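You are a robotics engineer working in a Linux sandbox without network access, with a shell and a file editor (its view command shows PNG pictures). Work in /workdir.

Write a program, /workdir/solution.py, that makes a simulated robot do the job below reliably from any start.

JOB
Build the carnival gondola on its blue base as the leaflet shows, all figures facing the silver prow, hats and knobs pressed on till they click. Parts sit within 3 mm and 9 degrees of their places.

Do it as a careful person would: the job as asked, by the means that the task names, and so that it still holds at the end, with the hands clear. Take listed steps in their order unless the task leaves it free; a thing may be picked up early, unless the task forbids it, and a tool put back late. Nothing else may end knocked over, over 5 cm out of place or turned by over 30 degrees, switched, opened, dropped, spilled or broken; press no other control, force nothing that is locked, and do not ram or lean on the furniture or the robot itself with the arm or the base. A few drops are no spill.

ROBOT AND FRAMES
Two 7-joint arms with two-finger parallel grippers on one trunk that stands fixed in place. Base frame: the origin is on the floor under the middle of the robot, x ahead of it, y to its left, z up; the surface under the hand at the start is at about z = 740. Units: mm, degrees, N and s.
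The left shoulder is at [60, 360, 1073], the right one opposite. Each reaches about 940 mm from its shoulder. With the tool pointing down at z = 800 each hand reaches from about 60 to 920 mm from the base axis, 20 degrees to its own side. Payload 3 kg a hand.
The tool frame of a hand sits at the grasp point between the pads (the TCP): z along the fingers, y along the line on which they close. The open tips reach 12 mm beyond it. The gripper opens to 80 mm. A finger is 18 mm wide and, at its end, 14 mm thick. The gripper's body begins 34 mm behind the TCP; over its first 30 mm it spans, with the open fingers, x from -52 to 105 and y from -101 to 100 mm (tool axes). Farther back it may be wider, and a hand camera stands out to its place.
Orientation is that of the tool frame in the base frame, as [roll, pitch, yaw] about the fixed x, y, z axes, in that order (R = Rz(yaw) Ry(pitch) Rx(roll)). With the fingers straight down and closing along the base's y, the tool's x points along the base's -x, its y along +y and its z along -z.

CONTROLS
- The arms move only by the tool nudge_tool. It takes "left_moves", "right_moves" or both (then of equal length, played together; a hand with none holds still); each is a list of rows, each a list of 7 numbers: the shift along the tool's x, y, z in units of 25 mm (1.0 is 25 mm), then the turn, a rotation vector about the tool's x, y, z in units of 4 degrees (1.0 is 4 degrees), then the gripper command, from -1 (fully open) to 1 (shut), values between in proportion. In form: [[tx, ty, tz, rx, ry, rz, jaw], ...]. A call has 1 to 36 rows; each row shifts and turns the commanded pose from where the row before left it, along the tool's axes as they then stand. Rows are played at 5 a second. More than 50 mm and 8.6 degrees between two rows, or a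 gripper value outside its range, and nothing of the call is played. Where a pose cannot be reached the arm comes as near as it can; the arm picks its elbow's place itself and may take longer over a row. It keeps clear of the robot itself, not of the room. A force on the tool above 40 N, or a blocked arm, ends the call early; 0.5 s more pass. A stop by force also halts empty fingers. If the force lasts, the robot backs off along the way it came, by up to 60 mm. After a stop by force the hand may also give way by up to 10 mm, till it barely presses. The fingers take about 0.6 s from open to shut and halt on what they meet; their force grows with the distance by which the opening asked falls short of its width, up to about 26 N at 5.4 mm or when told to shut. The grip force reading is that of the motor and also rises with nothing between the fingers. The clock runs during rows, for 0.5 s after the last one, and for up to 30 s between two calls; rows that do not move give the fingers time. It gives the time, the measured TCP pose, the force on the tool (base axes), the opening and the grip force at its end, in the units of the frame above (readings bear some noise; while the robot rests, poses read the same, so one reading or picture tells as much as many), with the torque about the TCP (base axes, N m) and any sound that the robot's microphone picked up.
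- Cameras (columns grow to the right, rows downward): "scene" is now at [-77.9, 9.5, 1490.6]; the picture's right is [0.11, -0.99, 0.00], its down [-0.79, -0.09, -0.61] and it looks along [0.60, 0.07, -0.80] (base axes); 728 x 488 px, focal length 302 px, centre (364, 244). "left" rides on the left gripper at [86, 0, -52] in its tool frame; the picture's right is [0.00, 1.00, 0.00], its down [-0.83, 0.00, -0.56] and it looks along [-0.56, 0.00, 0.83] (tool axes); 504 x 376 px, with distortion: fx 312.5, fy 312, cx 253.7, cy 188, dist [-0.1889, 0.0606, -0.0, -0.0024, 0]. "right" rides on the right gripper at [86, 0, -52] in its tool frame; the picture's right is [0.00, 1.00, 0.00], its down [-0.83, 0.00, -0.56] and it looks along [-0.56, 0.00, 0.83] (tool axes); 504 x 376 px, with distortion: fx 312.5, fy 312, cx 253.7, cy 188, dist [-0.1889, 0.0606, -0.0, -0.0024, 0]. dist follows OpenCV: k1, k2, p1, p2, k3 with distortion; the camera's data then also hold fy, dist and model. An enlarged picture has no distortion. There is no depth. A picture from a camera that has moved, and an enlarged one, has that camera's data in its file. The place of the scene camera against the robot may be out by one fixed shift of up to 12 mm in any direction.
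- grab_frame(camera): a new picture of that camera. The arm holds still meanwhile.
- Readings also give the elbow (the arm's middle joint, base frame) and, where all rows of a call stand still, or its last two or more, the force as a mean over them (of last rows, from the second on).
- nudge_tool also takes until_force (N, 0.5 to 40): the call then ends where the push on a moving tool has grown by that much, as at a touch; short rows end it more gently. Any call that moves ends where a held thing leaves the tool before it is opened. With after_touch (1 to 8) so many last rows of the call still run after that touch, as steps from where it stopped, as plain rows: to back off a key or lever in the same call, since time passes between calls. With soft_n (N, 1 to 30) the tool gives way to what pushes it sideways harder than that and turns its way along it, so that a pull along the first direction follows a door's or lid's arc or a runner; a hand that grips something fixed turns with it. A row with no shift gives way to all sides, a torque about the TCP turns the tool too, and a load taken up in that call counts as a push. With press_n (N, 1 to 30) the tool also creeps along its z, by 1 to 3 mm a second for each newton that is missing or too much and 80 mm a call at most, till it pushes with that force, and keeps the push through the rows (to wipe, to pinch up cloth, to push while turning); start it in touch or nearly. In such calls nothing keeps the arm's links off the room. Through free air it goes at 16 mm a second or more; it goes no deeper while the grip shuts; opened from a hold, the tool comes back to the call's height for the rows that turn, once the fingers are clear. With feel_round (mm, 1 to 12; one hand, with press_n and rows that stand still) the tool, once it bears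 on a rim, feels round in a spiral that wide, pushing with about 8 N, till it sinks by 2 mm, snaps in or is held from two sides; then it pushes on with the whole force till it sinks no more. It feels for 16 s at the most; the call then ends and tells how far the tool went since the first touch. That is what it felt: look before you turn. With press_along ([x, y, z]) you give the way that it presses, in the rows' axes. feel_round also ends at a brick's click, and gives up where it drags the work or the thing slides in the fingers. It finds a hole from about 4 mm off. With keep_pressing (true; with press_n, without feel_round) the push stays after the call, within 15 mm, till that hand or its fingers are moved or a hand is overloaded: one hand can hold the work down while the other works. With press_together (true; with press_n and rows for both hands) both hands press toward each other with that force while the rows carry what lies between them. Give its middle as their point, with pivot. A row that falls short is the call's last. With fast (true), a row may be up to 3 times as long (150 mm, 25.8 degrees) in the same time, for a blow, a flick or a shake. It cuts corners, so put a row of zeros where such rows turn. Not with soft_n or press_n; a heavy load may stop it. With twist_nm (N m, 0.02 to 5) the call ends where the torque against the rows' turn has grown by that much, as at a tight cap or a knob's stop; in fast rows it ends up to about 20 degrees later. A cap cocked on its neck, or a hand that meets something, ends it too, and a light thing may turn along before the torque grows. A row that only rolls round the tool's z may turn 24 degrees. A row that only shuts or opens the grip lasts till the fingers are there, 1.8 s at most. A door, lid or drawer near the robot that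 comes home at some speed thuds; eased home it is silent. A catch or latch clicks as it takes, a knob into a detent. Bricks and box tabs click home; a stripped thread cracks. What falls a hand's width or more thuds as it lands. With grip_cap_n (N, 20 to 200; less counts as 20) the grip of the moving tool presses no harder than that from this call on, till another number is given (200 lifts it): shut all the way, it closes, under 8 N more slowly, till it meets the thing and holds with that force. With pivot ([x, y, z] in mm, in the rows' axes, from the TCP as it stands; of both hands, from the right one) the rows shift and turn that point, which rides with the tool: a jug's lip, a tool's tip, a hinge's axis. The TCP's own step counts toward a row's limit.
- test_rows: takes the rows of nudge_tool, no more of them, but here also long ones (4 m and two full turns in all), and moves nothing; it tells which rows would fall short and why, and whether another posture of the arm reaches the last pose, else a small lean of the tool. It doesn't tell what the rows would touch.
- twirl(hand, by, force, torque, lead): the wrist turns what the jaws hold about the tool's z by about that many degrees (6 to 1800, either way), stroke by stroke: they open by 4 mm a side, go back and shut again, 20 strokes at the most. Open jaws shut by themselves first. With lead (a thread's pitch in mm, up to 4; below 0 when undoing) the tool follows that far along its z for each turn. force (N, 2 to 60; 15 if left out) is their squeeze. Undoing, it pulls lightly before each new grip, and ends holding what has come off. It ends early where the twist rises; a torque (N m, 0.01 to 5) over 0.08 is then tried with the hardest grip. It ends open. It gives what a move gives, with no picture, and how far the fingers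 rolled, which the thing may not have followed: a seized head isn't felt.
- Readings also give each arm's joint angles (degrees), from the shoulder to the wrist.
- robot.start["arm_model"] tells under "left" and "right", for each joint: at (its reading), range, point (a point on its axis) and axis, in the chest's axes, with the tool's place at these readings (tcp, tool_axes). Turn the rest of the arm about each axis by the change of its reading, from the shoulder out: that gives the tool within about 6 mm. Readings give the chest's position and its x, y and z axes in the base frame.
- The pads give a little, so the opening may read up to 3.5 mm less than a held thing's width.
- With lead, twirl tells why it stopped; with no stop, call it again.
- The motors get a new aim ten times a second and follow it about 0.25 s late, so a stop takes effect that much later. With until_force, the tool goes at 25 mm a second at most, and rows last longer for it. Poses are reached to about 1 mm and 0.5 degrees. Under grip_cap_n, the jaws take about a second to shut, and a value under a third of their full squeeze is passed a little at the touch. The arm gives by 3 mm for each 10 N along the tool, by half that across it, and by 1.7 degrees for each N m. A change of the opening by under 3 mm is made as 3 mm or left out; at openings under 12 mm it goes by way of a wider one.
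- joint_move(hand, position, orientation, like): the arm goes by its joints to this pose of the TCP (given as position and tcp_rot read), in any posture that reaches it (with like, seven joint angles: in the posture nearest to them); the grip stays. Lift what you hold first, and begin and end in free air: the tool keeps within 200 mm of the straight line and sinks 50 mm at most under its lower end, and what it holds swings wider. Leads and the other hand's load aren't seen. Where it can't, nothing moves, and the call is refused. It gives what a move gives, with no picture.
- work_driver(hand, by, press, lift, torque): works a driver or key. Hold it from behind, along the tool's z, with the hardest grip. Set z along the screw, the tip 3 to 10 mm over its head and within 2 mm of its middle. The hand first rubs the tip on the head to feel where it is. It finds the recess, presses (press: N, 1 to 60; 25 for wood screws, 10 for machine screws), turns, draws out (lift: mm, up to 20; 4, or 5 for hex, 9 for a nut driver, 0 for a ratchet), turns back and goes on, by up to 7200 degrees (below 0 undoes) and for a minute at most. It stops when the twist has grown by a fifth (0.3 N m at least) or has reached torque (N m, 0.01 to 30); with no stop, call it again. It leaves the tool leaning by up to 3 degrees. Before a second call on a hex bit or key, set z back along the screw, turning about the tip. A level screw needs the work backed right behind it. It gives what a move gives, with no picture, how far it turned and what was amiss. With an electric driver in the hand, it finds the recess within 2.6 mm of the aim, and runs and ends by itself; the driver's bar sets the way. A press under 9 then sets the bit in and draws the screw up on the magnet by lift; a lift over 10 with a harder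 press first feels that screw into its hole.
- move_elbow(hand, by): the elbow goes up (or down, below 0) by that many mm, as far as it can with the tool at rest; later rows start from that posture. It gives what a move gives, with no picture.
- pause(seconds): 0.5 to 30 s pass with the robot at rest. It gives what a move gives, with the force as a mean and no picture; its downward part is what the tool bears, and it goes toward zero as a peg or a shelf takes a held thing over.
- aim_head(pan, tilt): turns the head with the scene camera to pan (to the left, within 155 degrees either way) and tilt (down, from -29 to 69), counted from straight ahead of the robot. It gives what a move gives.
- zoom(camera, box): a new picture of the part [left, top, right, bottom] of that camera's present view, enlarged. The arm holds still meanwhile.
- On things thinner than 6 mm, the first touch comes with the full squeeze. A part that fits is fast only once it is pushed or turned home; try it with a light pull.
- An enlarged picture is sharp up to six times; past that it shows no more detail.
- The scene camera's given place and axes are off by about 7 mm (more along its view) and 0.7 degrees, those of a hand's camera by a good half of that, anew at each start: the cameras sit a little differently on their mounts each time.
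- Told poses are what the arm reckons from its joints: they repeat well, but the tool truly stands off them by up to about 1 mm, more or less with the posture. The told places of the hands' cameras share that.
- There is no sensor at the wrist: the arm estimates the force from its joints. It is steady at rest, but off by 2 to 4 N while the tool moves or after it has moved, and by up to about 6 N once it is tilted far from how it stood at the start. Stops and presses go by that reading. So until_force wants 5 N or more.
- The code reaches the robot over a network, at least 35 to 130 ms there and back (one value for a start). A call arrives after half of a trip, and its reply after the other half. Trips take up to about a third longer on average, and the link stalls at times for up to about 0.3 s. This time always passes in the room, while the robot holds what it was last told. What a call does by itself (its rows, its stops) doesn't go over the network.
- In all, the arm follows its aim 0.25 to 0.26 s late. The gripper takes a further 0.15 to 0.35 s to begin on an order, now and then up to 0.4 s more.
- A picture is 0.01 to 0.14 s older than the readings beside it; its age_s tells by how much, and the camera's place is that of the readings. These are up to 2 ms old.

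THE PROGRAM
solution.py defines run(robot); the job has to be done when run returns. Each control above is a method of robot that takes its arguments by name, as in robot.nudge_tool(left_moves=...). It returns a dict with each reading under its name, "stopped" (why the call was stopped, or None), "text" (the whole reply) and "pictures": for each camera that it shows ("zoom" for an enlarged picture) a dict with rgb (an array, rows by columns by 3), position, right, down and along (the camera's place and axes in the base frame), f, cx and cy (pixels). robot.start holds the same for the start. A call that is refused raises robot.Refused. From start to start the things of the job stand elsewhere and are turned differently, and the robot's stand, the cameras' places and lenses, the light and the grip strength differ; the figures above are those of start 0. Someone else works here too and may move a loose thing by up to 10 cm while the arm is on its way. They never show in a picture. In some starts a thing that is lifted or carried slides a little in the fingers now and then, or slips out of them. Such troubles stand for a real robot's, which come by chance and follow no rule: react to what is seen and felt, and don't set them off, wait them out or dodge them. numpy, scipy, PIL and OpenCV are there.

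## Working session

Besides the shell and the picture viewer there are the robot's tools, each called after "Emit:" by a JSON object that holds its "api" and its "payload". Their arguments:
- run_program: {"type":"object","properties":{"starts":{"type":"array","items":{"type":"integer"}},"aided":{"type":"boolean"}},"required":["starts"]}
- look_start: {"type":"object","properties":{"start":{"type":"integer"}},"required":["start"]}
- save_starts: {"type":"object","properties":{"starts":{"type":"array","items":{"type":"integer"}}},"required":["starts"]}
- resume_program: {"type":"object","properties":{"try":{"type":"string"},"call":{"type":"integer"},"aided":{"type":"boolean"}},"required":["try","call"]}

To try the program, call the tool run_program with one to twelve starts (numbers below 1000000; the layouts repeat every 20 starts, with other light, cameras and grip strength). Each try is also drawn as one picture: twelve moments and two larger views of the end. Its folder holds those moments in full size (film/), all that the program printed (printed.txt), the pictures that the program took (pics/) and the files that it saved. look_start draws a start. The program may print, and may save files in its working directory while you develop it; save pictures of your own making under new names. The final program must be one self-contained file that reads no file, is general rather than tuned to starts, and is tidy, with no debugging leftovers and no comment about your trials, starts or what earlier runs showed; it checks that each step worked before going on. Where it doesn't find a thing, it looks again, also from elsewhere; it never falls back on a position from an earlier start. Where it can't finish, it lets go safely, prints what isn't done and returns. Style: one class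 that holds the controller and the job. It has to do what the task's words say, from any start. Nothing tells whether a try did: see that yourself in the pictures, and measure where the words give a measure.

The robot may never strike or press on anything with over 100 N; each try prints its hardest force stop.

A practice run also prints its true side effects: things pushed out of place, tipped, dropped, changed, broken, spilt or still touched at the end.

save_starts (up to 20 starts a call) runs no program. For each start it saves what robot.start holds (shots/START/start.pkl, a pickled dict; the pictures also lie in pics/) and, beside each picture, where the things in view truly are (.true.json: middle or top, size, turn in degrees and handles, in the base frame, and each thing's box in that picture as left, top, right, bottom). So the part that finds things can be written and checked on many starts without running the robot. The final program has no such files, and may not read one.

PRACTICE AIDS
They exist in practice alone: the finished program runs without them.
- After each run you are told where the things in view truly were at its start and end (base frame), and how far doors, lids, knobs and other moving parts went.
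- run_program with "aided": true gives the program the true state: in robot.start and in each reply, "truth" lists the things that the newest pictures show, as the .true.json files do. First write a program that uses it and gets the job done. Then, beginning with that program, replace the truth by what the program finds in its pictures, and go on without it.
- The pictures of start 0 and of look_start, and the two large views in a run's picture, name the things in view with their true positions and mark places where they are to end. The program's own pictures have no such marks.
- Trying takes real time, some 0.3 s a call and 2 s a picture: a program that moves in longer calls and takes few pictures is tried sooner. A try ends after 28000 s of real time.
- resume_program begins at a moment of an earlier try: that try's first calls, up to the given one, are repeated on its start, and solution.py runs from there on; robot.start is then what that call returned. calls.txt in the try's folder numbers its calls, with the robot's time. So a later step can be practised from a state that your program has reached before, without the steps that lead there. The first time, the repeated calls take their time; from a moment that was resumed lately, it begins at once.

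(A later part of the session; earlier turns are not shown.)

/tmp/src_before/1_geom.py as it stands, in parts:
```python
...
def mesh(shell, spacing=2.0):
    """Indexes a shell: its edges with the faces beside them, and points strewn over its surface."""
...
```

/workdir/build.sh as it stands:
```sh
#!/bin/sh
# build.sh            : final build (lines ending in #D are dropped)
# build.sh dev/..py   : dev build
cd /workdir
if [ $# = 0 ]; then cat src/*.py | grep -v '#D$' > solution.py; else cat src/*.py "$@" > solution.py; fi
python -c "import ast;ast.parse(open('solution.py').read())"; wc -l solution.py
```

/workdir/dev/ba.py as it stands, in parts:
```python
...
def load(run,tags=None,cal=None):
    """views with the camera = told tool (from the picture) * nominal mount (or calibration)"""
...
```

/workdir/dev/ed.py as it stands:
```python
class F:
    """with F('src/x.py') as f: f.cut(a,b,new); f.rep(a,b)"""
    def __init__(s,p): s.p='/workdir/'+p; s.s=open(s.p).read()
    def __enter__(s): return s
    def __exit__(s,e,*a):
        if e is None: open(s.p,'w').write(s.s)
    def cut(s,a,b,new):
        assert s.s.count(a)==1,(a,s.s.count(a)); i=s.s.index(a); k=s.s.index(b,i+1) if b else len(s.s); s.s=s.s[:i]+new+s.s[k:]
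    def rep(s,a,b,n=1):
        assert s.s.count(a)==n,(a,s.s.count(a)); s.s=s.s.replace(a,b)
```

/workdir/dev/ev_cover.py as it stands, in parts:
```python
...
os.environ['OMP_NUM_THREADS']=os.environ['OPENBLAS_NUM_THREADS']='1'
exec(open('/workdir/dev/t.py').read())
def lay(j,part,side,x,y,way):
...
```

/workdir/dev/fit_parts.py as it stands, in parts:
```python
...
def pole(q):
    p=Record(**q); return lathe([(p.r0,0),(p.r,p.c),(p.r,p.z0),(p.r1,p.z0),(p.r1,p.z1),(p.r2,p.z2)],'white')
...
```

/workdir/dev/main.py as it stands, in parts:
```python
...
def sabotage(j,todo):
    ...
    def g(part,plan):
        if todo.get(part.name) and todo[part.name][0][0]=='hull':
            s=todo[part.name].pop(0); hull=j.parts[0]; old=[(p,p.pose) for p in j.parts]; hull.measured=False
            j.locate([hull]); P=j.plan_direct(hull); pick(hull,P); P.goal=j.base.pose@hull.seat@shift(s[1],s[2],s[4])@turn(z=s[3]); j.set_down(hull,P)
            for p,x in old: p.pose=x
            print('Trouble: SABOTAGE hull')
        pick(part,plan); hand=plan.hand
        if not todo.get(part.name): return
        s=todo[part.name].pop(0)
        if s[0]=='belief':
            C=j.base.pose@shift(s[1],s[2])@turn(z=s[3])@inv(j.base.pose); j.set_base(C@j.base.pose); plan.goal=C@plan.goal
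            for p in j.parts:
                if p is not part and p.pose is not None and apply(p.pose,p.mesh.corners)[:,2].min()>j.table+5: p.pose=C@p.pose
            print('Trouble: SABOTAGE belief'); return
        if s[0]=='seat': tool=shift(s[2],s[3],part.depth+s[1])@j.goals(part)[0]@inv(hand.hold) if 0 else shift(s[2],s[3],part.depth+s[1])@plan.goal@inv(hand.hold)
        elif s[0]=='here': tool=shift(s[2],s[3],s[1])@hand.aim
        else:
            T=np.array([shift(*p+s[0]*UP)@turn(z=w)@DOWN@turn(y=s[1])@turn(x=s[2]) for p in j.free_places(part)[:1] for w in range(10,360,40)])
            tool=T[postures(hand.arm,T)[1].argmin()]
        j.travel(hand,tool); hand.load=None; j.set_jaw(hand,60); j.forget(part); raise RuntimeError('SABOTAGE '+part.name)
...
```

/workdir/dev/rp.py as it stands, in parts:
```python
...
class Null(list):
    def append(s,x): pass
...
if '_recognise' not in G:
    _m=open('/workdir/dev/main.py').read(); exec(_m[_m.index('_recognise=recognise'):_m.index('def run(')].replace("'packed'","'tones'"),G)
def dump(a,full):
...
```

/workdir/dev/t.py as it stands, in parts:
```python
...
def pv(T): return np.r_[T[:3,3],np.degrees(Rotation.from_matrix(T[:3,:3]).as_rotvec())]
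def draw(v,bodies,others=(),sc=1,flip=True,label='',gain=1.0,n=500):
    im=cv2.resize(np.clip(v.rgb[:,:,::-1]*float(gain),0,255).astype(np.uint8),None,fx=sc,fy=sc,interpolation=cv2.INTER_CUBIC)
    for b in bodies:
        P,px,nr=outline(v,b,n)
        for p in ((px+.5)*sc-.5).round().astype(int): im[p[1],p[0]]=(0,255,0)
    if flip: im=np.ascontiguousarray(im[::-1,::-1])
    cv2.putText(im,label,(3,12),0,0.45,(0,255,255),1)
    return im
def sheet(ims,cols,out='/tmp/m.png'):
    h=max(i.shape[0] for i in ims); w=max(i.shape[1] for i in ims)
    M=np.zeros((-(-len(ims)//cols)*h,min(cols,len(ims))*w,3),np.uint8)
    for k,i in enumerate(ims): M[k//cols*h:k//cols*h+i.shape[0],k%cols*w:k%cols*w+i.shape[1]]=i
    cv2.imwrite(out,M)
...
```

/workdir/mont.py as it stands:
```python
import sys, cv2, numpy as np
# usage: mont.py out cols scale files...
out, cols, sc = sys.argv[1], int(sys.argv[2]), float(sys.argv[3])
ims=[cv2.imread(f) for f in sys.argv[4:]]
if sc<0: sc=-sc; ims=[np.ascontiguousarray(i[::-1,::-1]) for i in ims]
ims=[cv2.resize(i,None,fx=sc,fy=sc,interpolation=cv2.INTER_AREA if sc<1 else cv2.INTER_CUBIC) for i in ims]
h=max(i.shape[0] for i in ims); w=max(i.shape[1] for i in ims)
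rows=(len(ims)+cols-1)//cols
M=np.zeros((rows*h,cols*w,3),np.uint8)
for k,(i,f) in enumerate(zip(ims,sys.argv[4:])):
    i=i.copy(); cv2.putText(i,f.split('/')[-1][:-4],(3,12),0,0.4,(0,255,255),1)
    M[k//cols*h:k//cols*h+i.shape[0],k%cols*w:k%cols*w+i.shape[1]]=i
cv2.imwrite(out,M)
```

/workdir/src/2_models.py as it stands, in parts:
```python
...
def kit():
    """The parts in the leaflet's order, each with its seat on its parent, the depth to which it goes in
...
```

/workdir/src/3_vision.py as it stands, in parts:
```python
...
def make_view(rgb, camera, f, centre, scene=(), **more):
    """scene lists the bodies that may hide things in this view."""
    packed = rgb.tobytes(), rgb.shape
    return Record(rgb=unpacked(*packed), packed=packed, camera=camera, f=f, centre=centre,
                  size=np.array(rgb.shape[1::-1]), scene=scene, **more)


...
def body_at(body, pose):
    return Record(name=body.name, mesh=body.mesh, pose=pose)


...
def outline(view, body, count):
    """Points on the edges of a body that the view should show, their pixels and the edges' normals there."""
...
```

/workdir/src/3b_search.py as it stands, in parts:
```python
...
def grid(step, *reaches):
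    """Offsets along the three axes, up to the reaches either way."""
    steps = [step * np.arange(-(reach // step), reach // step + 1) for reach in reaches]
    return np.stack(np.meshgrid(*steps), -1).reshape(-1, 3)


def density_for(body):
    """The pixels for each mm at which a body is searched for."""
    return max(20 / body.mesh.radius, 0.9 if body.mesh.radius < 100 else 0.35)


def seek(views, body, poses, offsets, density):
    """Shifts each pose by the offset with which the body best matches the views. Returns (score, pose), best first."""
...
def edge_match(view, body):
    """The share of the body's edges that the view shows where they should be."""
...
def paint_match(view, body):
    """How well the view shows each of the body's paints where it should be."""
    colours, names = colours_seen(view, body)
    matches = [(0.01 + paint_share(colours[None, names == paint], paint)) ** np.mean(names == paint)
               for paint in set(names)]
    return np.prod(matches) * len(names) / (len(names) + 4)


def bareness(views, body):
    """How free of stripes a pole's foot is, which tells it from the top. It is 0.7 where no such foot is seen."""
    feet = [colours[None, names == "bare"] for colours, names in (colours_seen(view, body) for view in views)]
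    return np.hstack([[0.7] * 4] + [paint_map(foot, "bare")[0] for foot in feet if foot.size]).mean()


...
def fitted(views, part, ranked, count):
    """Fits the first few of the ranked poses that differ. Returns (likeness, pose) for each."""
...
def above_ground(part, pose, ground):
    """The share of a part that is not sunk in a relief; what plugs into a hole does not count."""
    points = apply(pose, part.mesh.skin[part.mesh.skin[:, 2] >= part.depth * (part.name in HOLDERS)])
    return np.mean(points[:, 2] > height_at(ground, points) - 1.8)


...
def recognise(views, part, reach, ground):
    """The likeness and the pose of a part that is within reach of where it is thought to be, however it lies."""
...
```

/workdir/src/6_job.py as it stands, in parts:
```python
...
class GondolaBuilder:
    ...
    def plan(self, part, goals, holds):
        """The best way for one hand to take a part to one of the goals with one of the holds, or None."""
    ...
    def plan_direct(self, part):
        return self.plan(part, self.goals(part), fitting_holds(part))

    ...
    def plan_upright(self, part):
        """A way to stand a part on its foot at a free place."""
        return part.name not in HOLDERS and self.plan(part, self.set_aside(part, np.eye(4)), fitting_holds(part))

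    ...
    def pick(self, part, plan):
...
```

```bash
cd /workdir; cp runs/032_start231/recog/001_redpole.pkl dev/pole231.pkl; cat > /tmp/a.py <<'E'
exec(open('/workdir/dev/t.py').read())
for rv in ([-68.49,-69.65,-69.21],[99.76,-42.36,100.34],[-103.78,-37.48,-104.61],[36.79,123.41,-17.71]): print('seat side down',-Rotation.from_rotvec(np.radians(rv)).as_matrix()[2])
V,name,pose,reach,ground,r=pickle.load(open('/workdir/dev/pole231.pkl','rb'))
V=[make_view(v.rgb,v.camera,v.f,v.centre,v.scene) for v in V]
part=[p for p in kit() if p.name==name][0]; part.pose=pose
print(pv(pose),r[0],pv(r[1]))
up=fitted(V,part,seek(V,part,[pose],grid(1.2,20,20,20),density_for(part)),1)[0]; print('up',up[0],pv(up[1]))
for P in (up[1],r[1]):
    b=body_at(part,P); print([ (round(edge_match(v,b),2),round(paint_match(v,b),2),len(outline(v,b,2000)[0])) for v in V],bareness(V,b),above_ground(part,P,ground))
sheet([draw(v,[body_at(part,P)],sc=min(900/v.size[0],700/v.size[1])) for P in (up[1],r[1]) for v in V],2)
E
python /tmp/a.py; sed -n '/^def pole_shell/,/^def /p' src/2_models.py; python mont.py /tmp/m2.png 1 0.9 runs/032_start231/show/0{56,57,58,64,65,66}_*.png
```

```text
seat side down [-1.   -0.01 -0.  ]
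seat side down [-1.   -0.   -0.01]
seat side down [-1.    0.   -0.01]
seat side down [ 0.79 -0.    0.61]
[ 533.2  -264.54  753.63   -0.11    0.14  -86.66] 0.8666744944750824 [ 533.35 -264.59  876.3  -112.11  140.77   -0.01]
up 0.9780873871197482 [ 533.52 -264.26  754.6    -0.16   -0.22  -98.32]
[(np.float64(0.34), np.float64(0.83), 351), (np.float64(0.39), np.float64(0.85), 349)] 0.5136596210577687 1.0
[(np.float64(0.38), np.float64(0.86), 395), (np.float64(0.37), np.float64(0.82), 390)] 0.869094362362337 1.0
def pole_shell(stripes):
    def paint(point):
        return "bare" if point[2] < 15 else stripes if point[2] < 104 else "white"

    return lathe([(4.5, 0), (5.5, 1.5), (5.5, 14), (5.5, 104.5)], paint) + round_peg(2.2, 104.5, 110)


def knob_shell():
```

View /tmp/m.png

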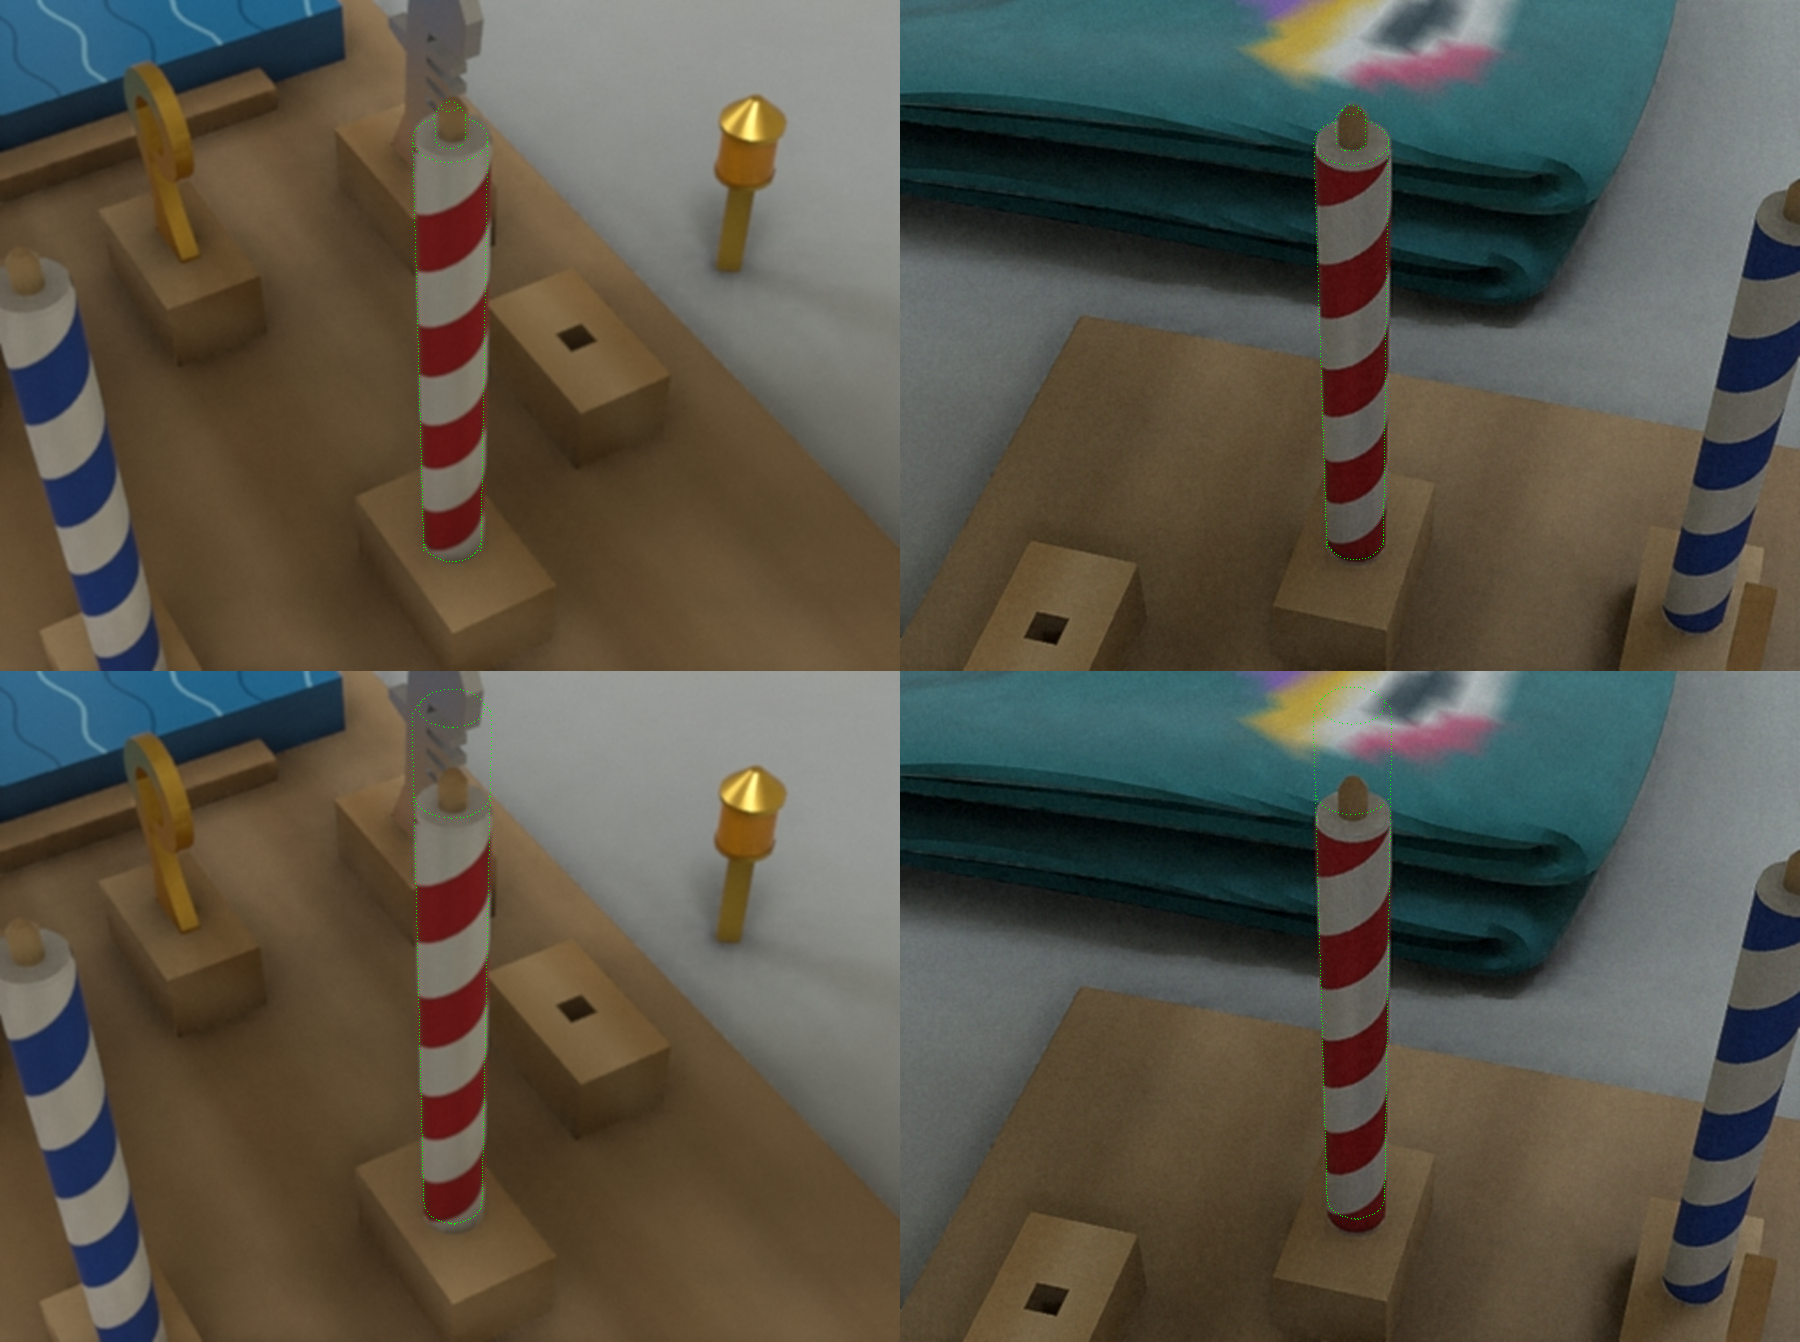

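View /tmp/m2.png

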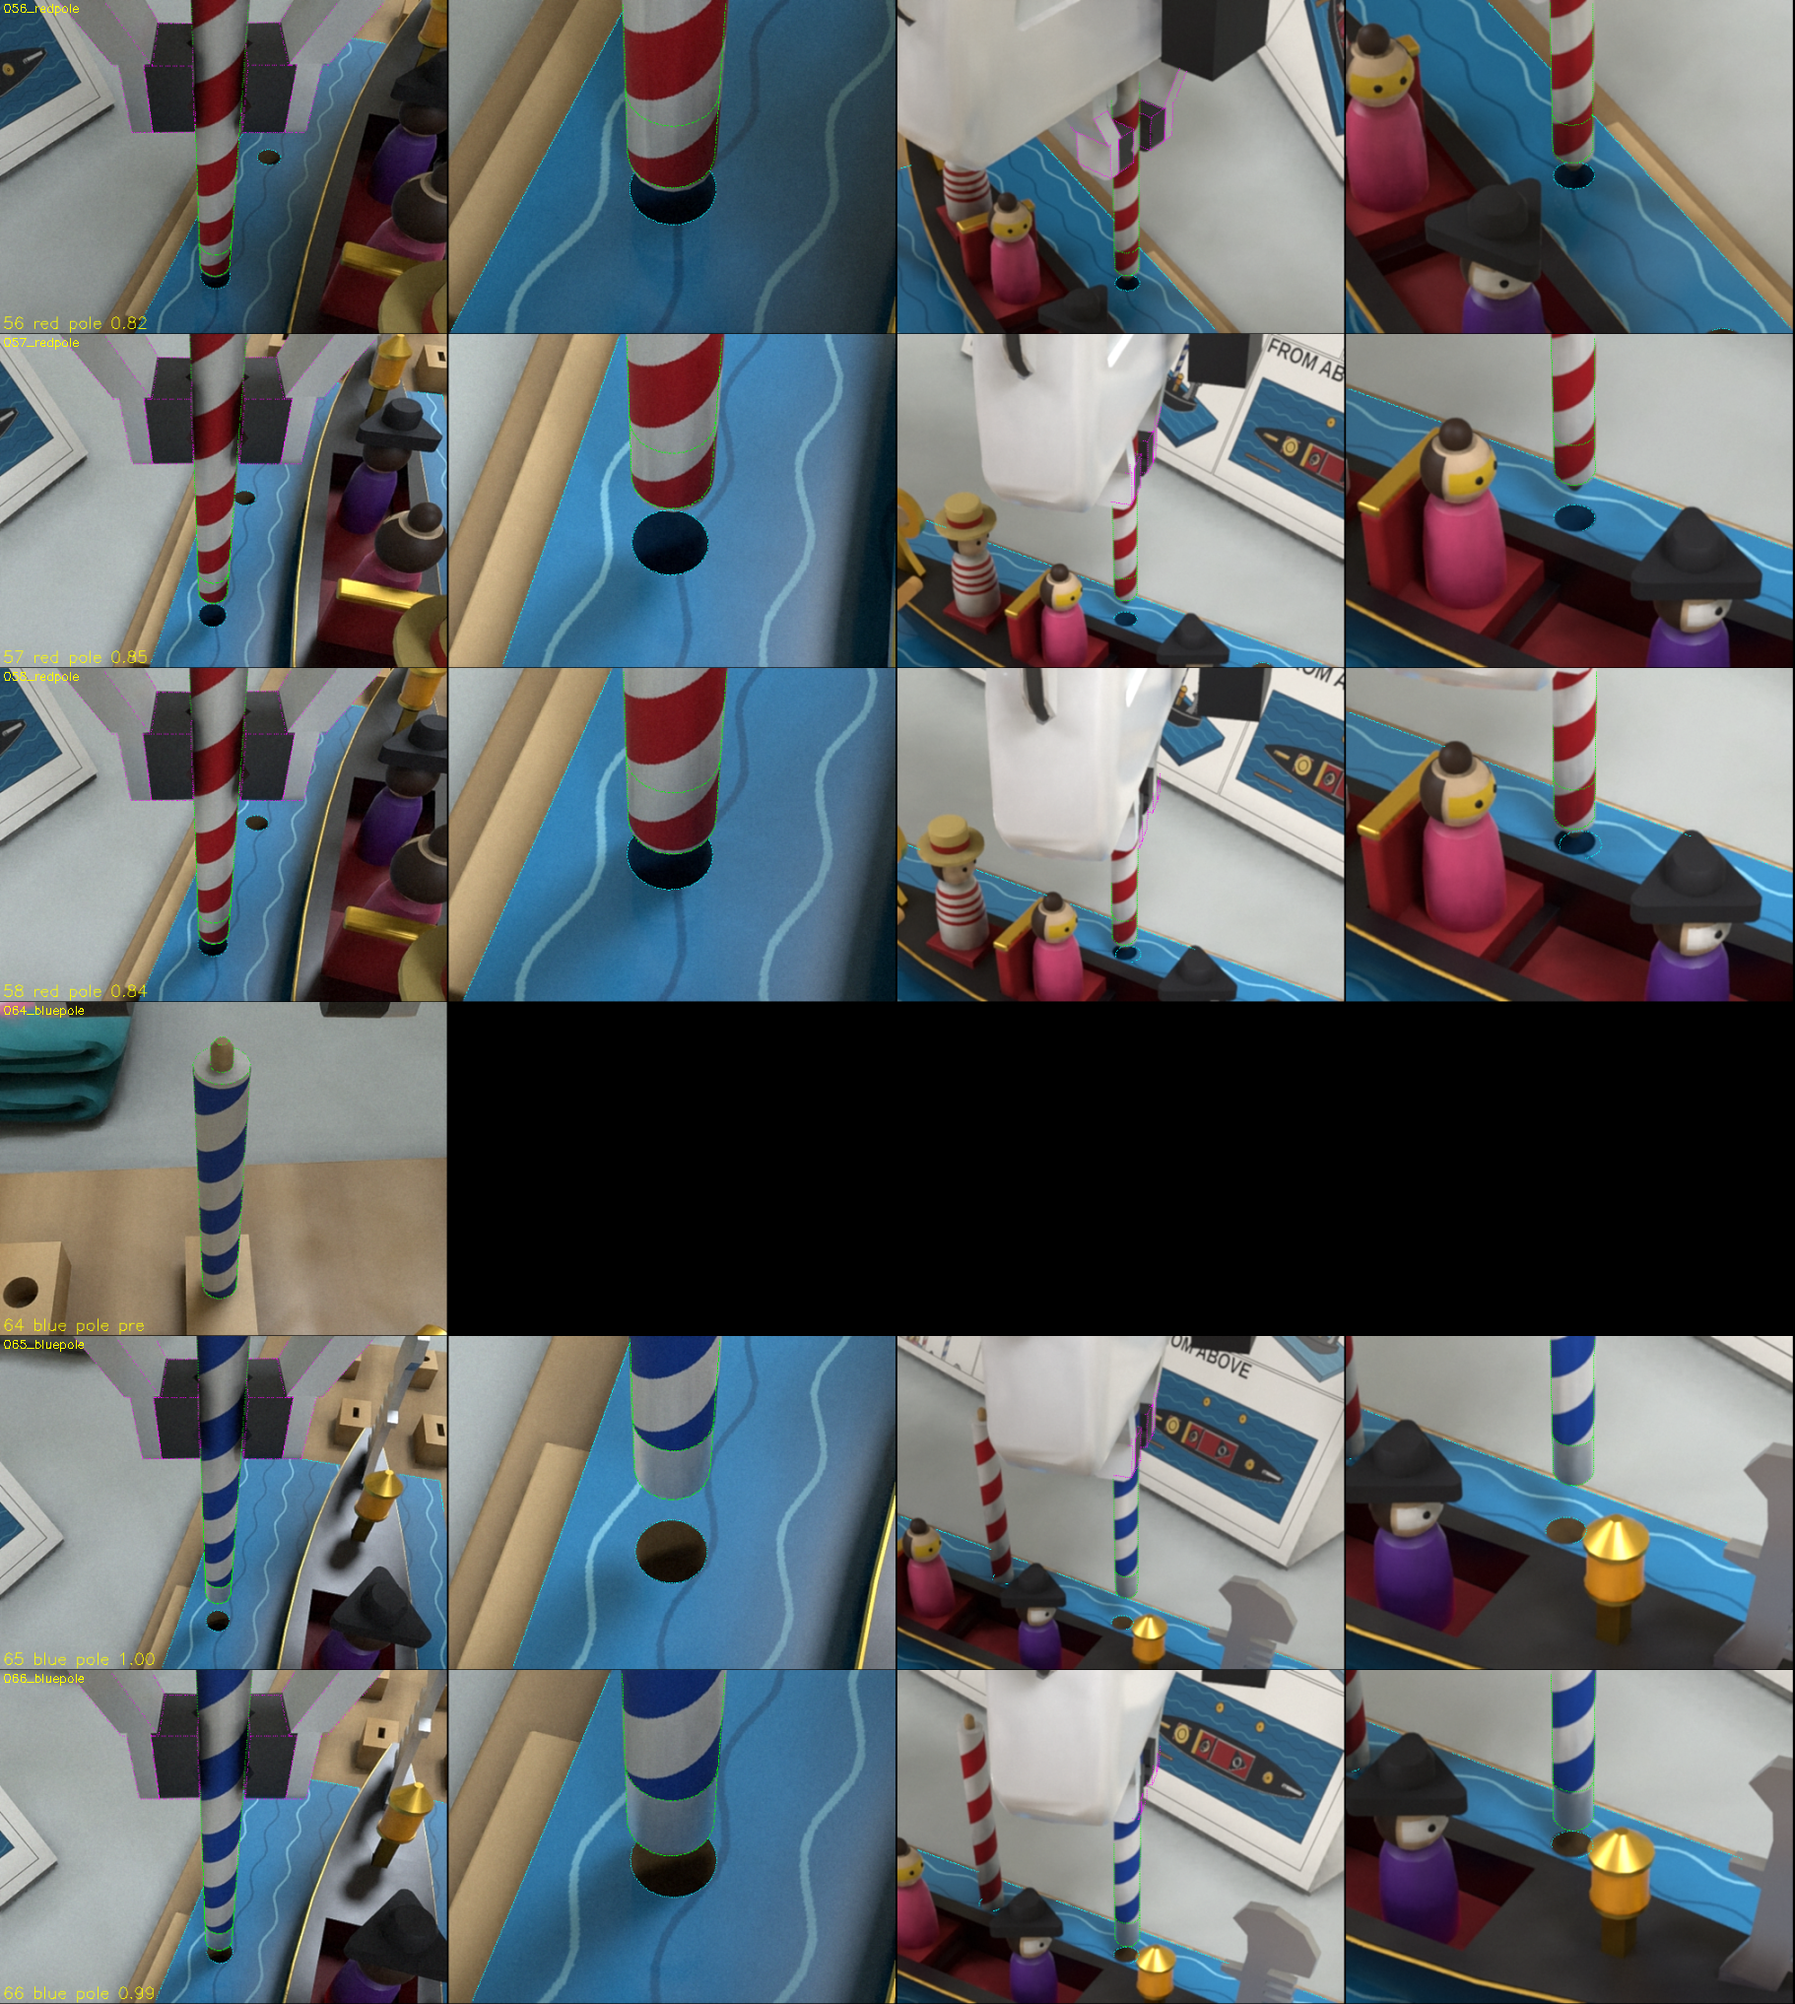

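```bash
cd /workdir && python - <<'E'
exec(open('dev/ed.py').read())
with F('src/3b_search.py') as f:
    f.rep('''    """How free of stripes a pole's foot is, which tells it from the top. It is 0.7 where no such foot is seen."""
''','''    """How free of stripes a pole's foot is, which tells it from the top. An upright pole needs no such sign."""
    if "bare" not in body.mesh.paints or body.pose[2, 2] > 0.95:
        return 1.0
''')
E
cat > /tmp/a.py <<'E'
exec(open('/workdir/dev/t.py').read())
for f in sorted(glob.glob('/workdir/runs/03[02]_*/recog/*pole.pkl')):
    V,name,pose,reach,ground,r=pickle.load(open(f,'rb'))
    V=[make_view(v.rgb,v.camera,v.f,v.centre,v.scene) for v in V]
    part=[p for p in kit() if p.name==name][0]; part.pose=pose
    s,P=recognise(V,part,reach,ground); print(f[14:],len(V),'was %.2f %.2f'%(r[0],r[1][2,2]),'now %.2f %.2f'%(s,P[2,2]),P[:3,3],flush=True)
E
OMP_NUM_THREADS=1 python /tmp/a.py; python - <<'E'
import re,glob,numpy as np,collections
D=collections.defaultdict(list)
for f in sorted(glob.glob('/workdir/runs/03[02]_*/log.txt')):
    for s in open(f):
        s=s.strip()
        if s.startswith('PLAN'): cur=re.split(' (direct|upright|haul|handover|clear)',s)[0][5:]
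        elif s.startswith('size_up') and 'rel' in s:
            D[cur].append(np.linalg.norm(np.array(re.search(r'drift \[(.*?)\]',s).group(1).split(),float)))
for k,v in D.items(): print(k,len(v),np.percentile(v,[50,90,100]).round(1))
E
sed -n '/^def fit/,$p' src/3_vision.py
```

```text
030_start211/recog/003_redpole.pkl 2 was 1.10 0.17 now 1.10 0.17 [ 545.24 -193.84  756.26]
030_start211/recog/004_redpole.pkl 2 was 1.19 -0.00 now 1.19 -0.00 [342.92 -74.38 756.71]
032_start231/recog/001_redpole.pkl 2 was 0.87 -1.00 now 0.98 1.00 [ 533.52 -264.26  754.6 ]
032_start231/recog/009_redpole.pkl 2 was 0.27 -0.29 now 0.27 -0.29 [336.34 -84.91 828.98]
032_start231/recog/010_redpole.pkl 3 was 0.20 -0.30 now 0.20 -0.30 [339.46 -93.18 835.22]
032_start231/recog/011_redpole.pkl 2 was 0.98 0.01 now 0.98 0.01 [ 374.87 -136.83  754.74]
032_start231/recog/012_redpole.pkl 2 was 1.17 -0.00 now 1.17 -0.00 [ 381.8  -133.22  755.19]
032_start231/recog/013_bluepole.pkl 2 was 0.59 -1.00 now 1.13 1.00 [580.47  41.48 753.04]
hull 62 [1.1 1.6 1.9]
curl 62 [1.5 2.6 3.7]
comb 60 [1.2 2.  3.4]
seat 60 [0.8 1.6 2.6]
lantern 62 [1.2 1.8 3.7]
gondolier 60 [1.9 3.3 4.5]
lady 60 [1.  2.  3.9]
gentleman 61 [1.9 2.9 3.9]
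straw hat 60 [1.1 1.9 2.8]
black hat 57 [1.4 2.4 3.7]
oar 70 [1.3 3.2 6.6]
red pole 70 [1.3 2.3 9.9]
blue pole 60 [ 2.2  8.  14. ]
first knob 60 [1.1 2.2 5.2]
second knob 60 [1.  1.8 2.9]
def fit(views, loose, stands=(), landmarks=lambda view: [], reaches=(2.0, 1.2, 0.7, 0.4, 0.25, 0.25)):
    """Moves bodies and cameras till the meshes lie on the edges in the views.

    loose lists (body, leeway). stands lists (views, leeway) for views whose cameras may move as one,
    and farther along their line of sight. landmarks gives the bodies in a view whose poses are sure.
    Edges are looked for within the reaches (mm).
    """
    bodies = [body for body, _ in loose]
    centre = middle_of((bodies + landmarks(views[0]))[0])
    slots = {id(view): len(loose) + k for k, (group, _) in enumerate(stands) for view in group}
    depths = [np.zeros(6)] * len(loose)
    depths += [np.r_[10 * unit(centre - group[0].camera[:3, 3]), 0, 0, 0] for group, _ in stands]
    prior = block_diag(*(np.linalg.inv(np.diag(slack ** 2) + np.outer(depth, depth))
                         for (_, slack), depth in zip([*loose, *stands], depths)))
    sights = [(view, k, body) for view in views for k, body in enumerate(bodies + landmarks(view))]
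    moved = np.zeros(len(prior))
    for reach in reaches:
        rows, offsets, trust, widths = [], [], [], []
        for view, k, body in sights:
            slopes, offset, clear, width = edge_equations(view, body, centre, reach)
            row = np.zeros((len(offset), len(prior) // 6, 6))
            if k < len(loose):
                row[:, k] = slopes
            if id(view) in slots:
                row[:, slots[id(view)]] = -slopes
            rows.append(row.reshape(len(offset), len(prior)))
            offsets.append(offset)
            trust.append(clear ** 2)
            widths.append(np.full(len(offset), width))
        rows, offsets, trust, widths = map(np.concatenate, (rows, offsets, trust, widths))
        step = np.zeros(len(prior))
        for narrowing in (1.0, 0.8, 0.6, 0.5, 0.5):
            weights = 0.5 * trust / (1 + ((offsets - rows @ step) / (narrowing * widths)) ** 2) ** 2
            information = rows.T @ (rows * weights[:, None]) + prior
            step = np.linalg.solve(information, rows.T @ (weights * offsets) - prior @ moved)
        moved += step
        for (body, _), twist in zip(loose, step.reshape(-1, 6)):
            body.pose = twisted(body.pose, twist, centre)
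        for view in views:
            if id(view) in slots:
                view.camera = twisted(view.camera, step.reshape(-1, 6)[slots[id(view)]], centre)
```

```bash
cd /workdir && python - <<'E'
exec(open('dev/ed.py').read())
with F('dev/cases.py') as f: pass
s=open('dev/main.py').read()
s=s.replace("        pick(part,plan); hand=plan.hand\n","""        if todo.get(part.name) and len(todo[part.name][0])==4 and todo[part.name][0][0]!='seat' and todo[part.name][0][3]=='thin':
            old=part.grips; part.grips=old[:1]; plan=j.plan_direct(part) or j.plan_upright(part); part.grips=old
        pick(part,plan); hand=plan.hand
""")
open('dev/main.py','w').write(s)
E
cat > dev/cases.py <<'E'
CAP=2500
BIASED={}
CASES={247:(None,{'seat':[(40,65,0,'thin')]}),244:(None,{'seat':[(40,65,0,'thin')]})}
E
./build.sh dev/rec.py dev/cases.py dev/main.py; (nohup nice python dev/mc.py 5 25 > /tmp/mc.txt 2>&1 &)
```

```text
2327 solution.py
```

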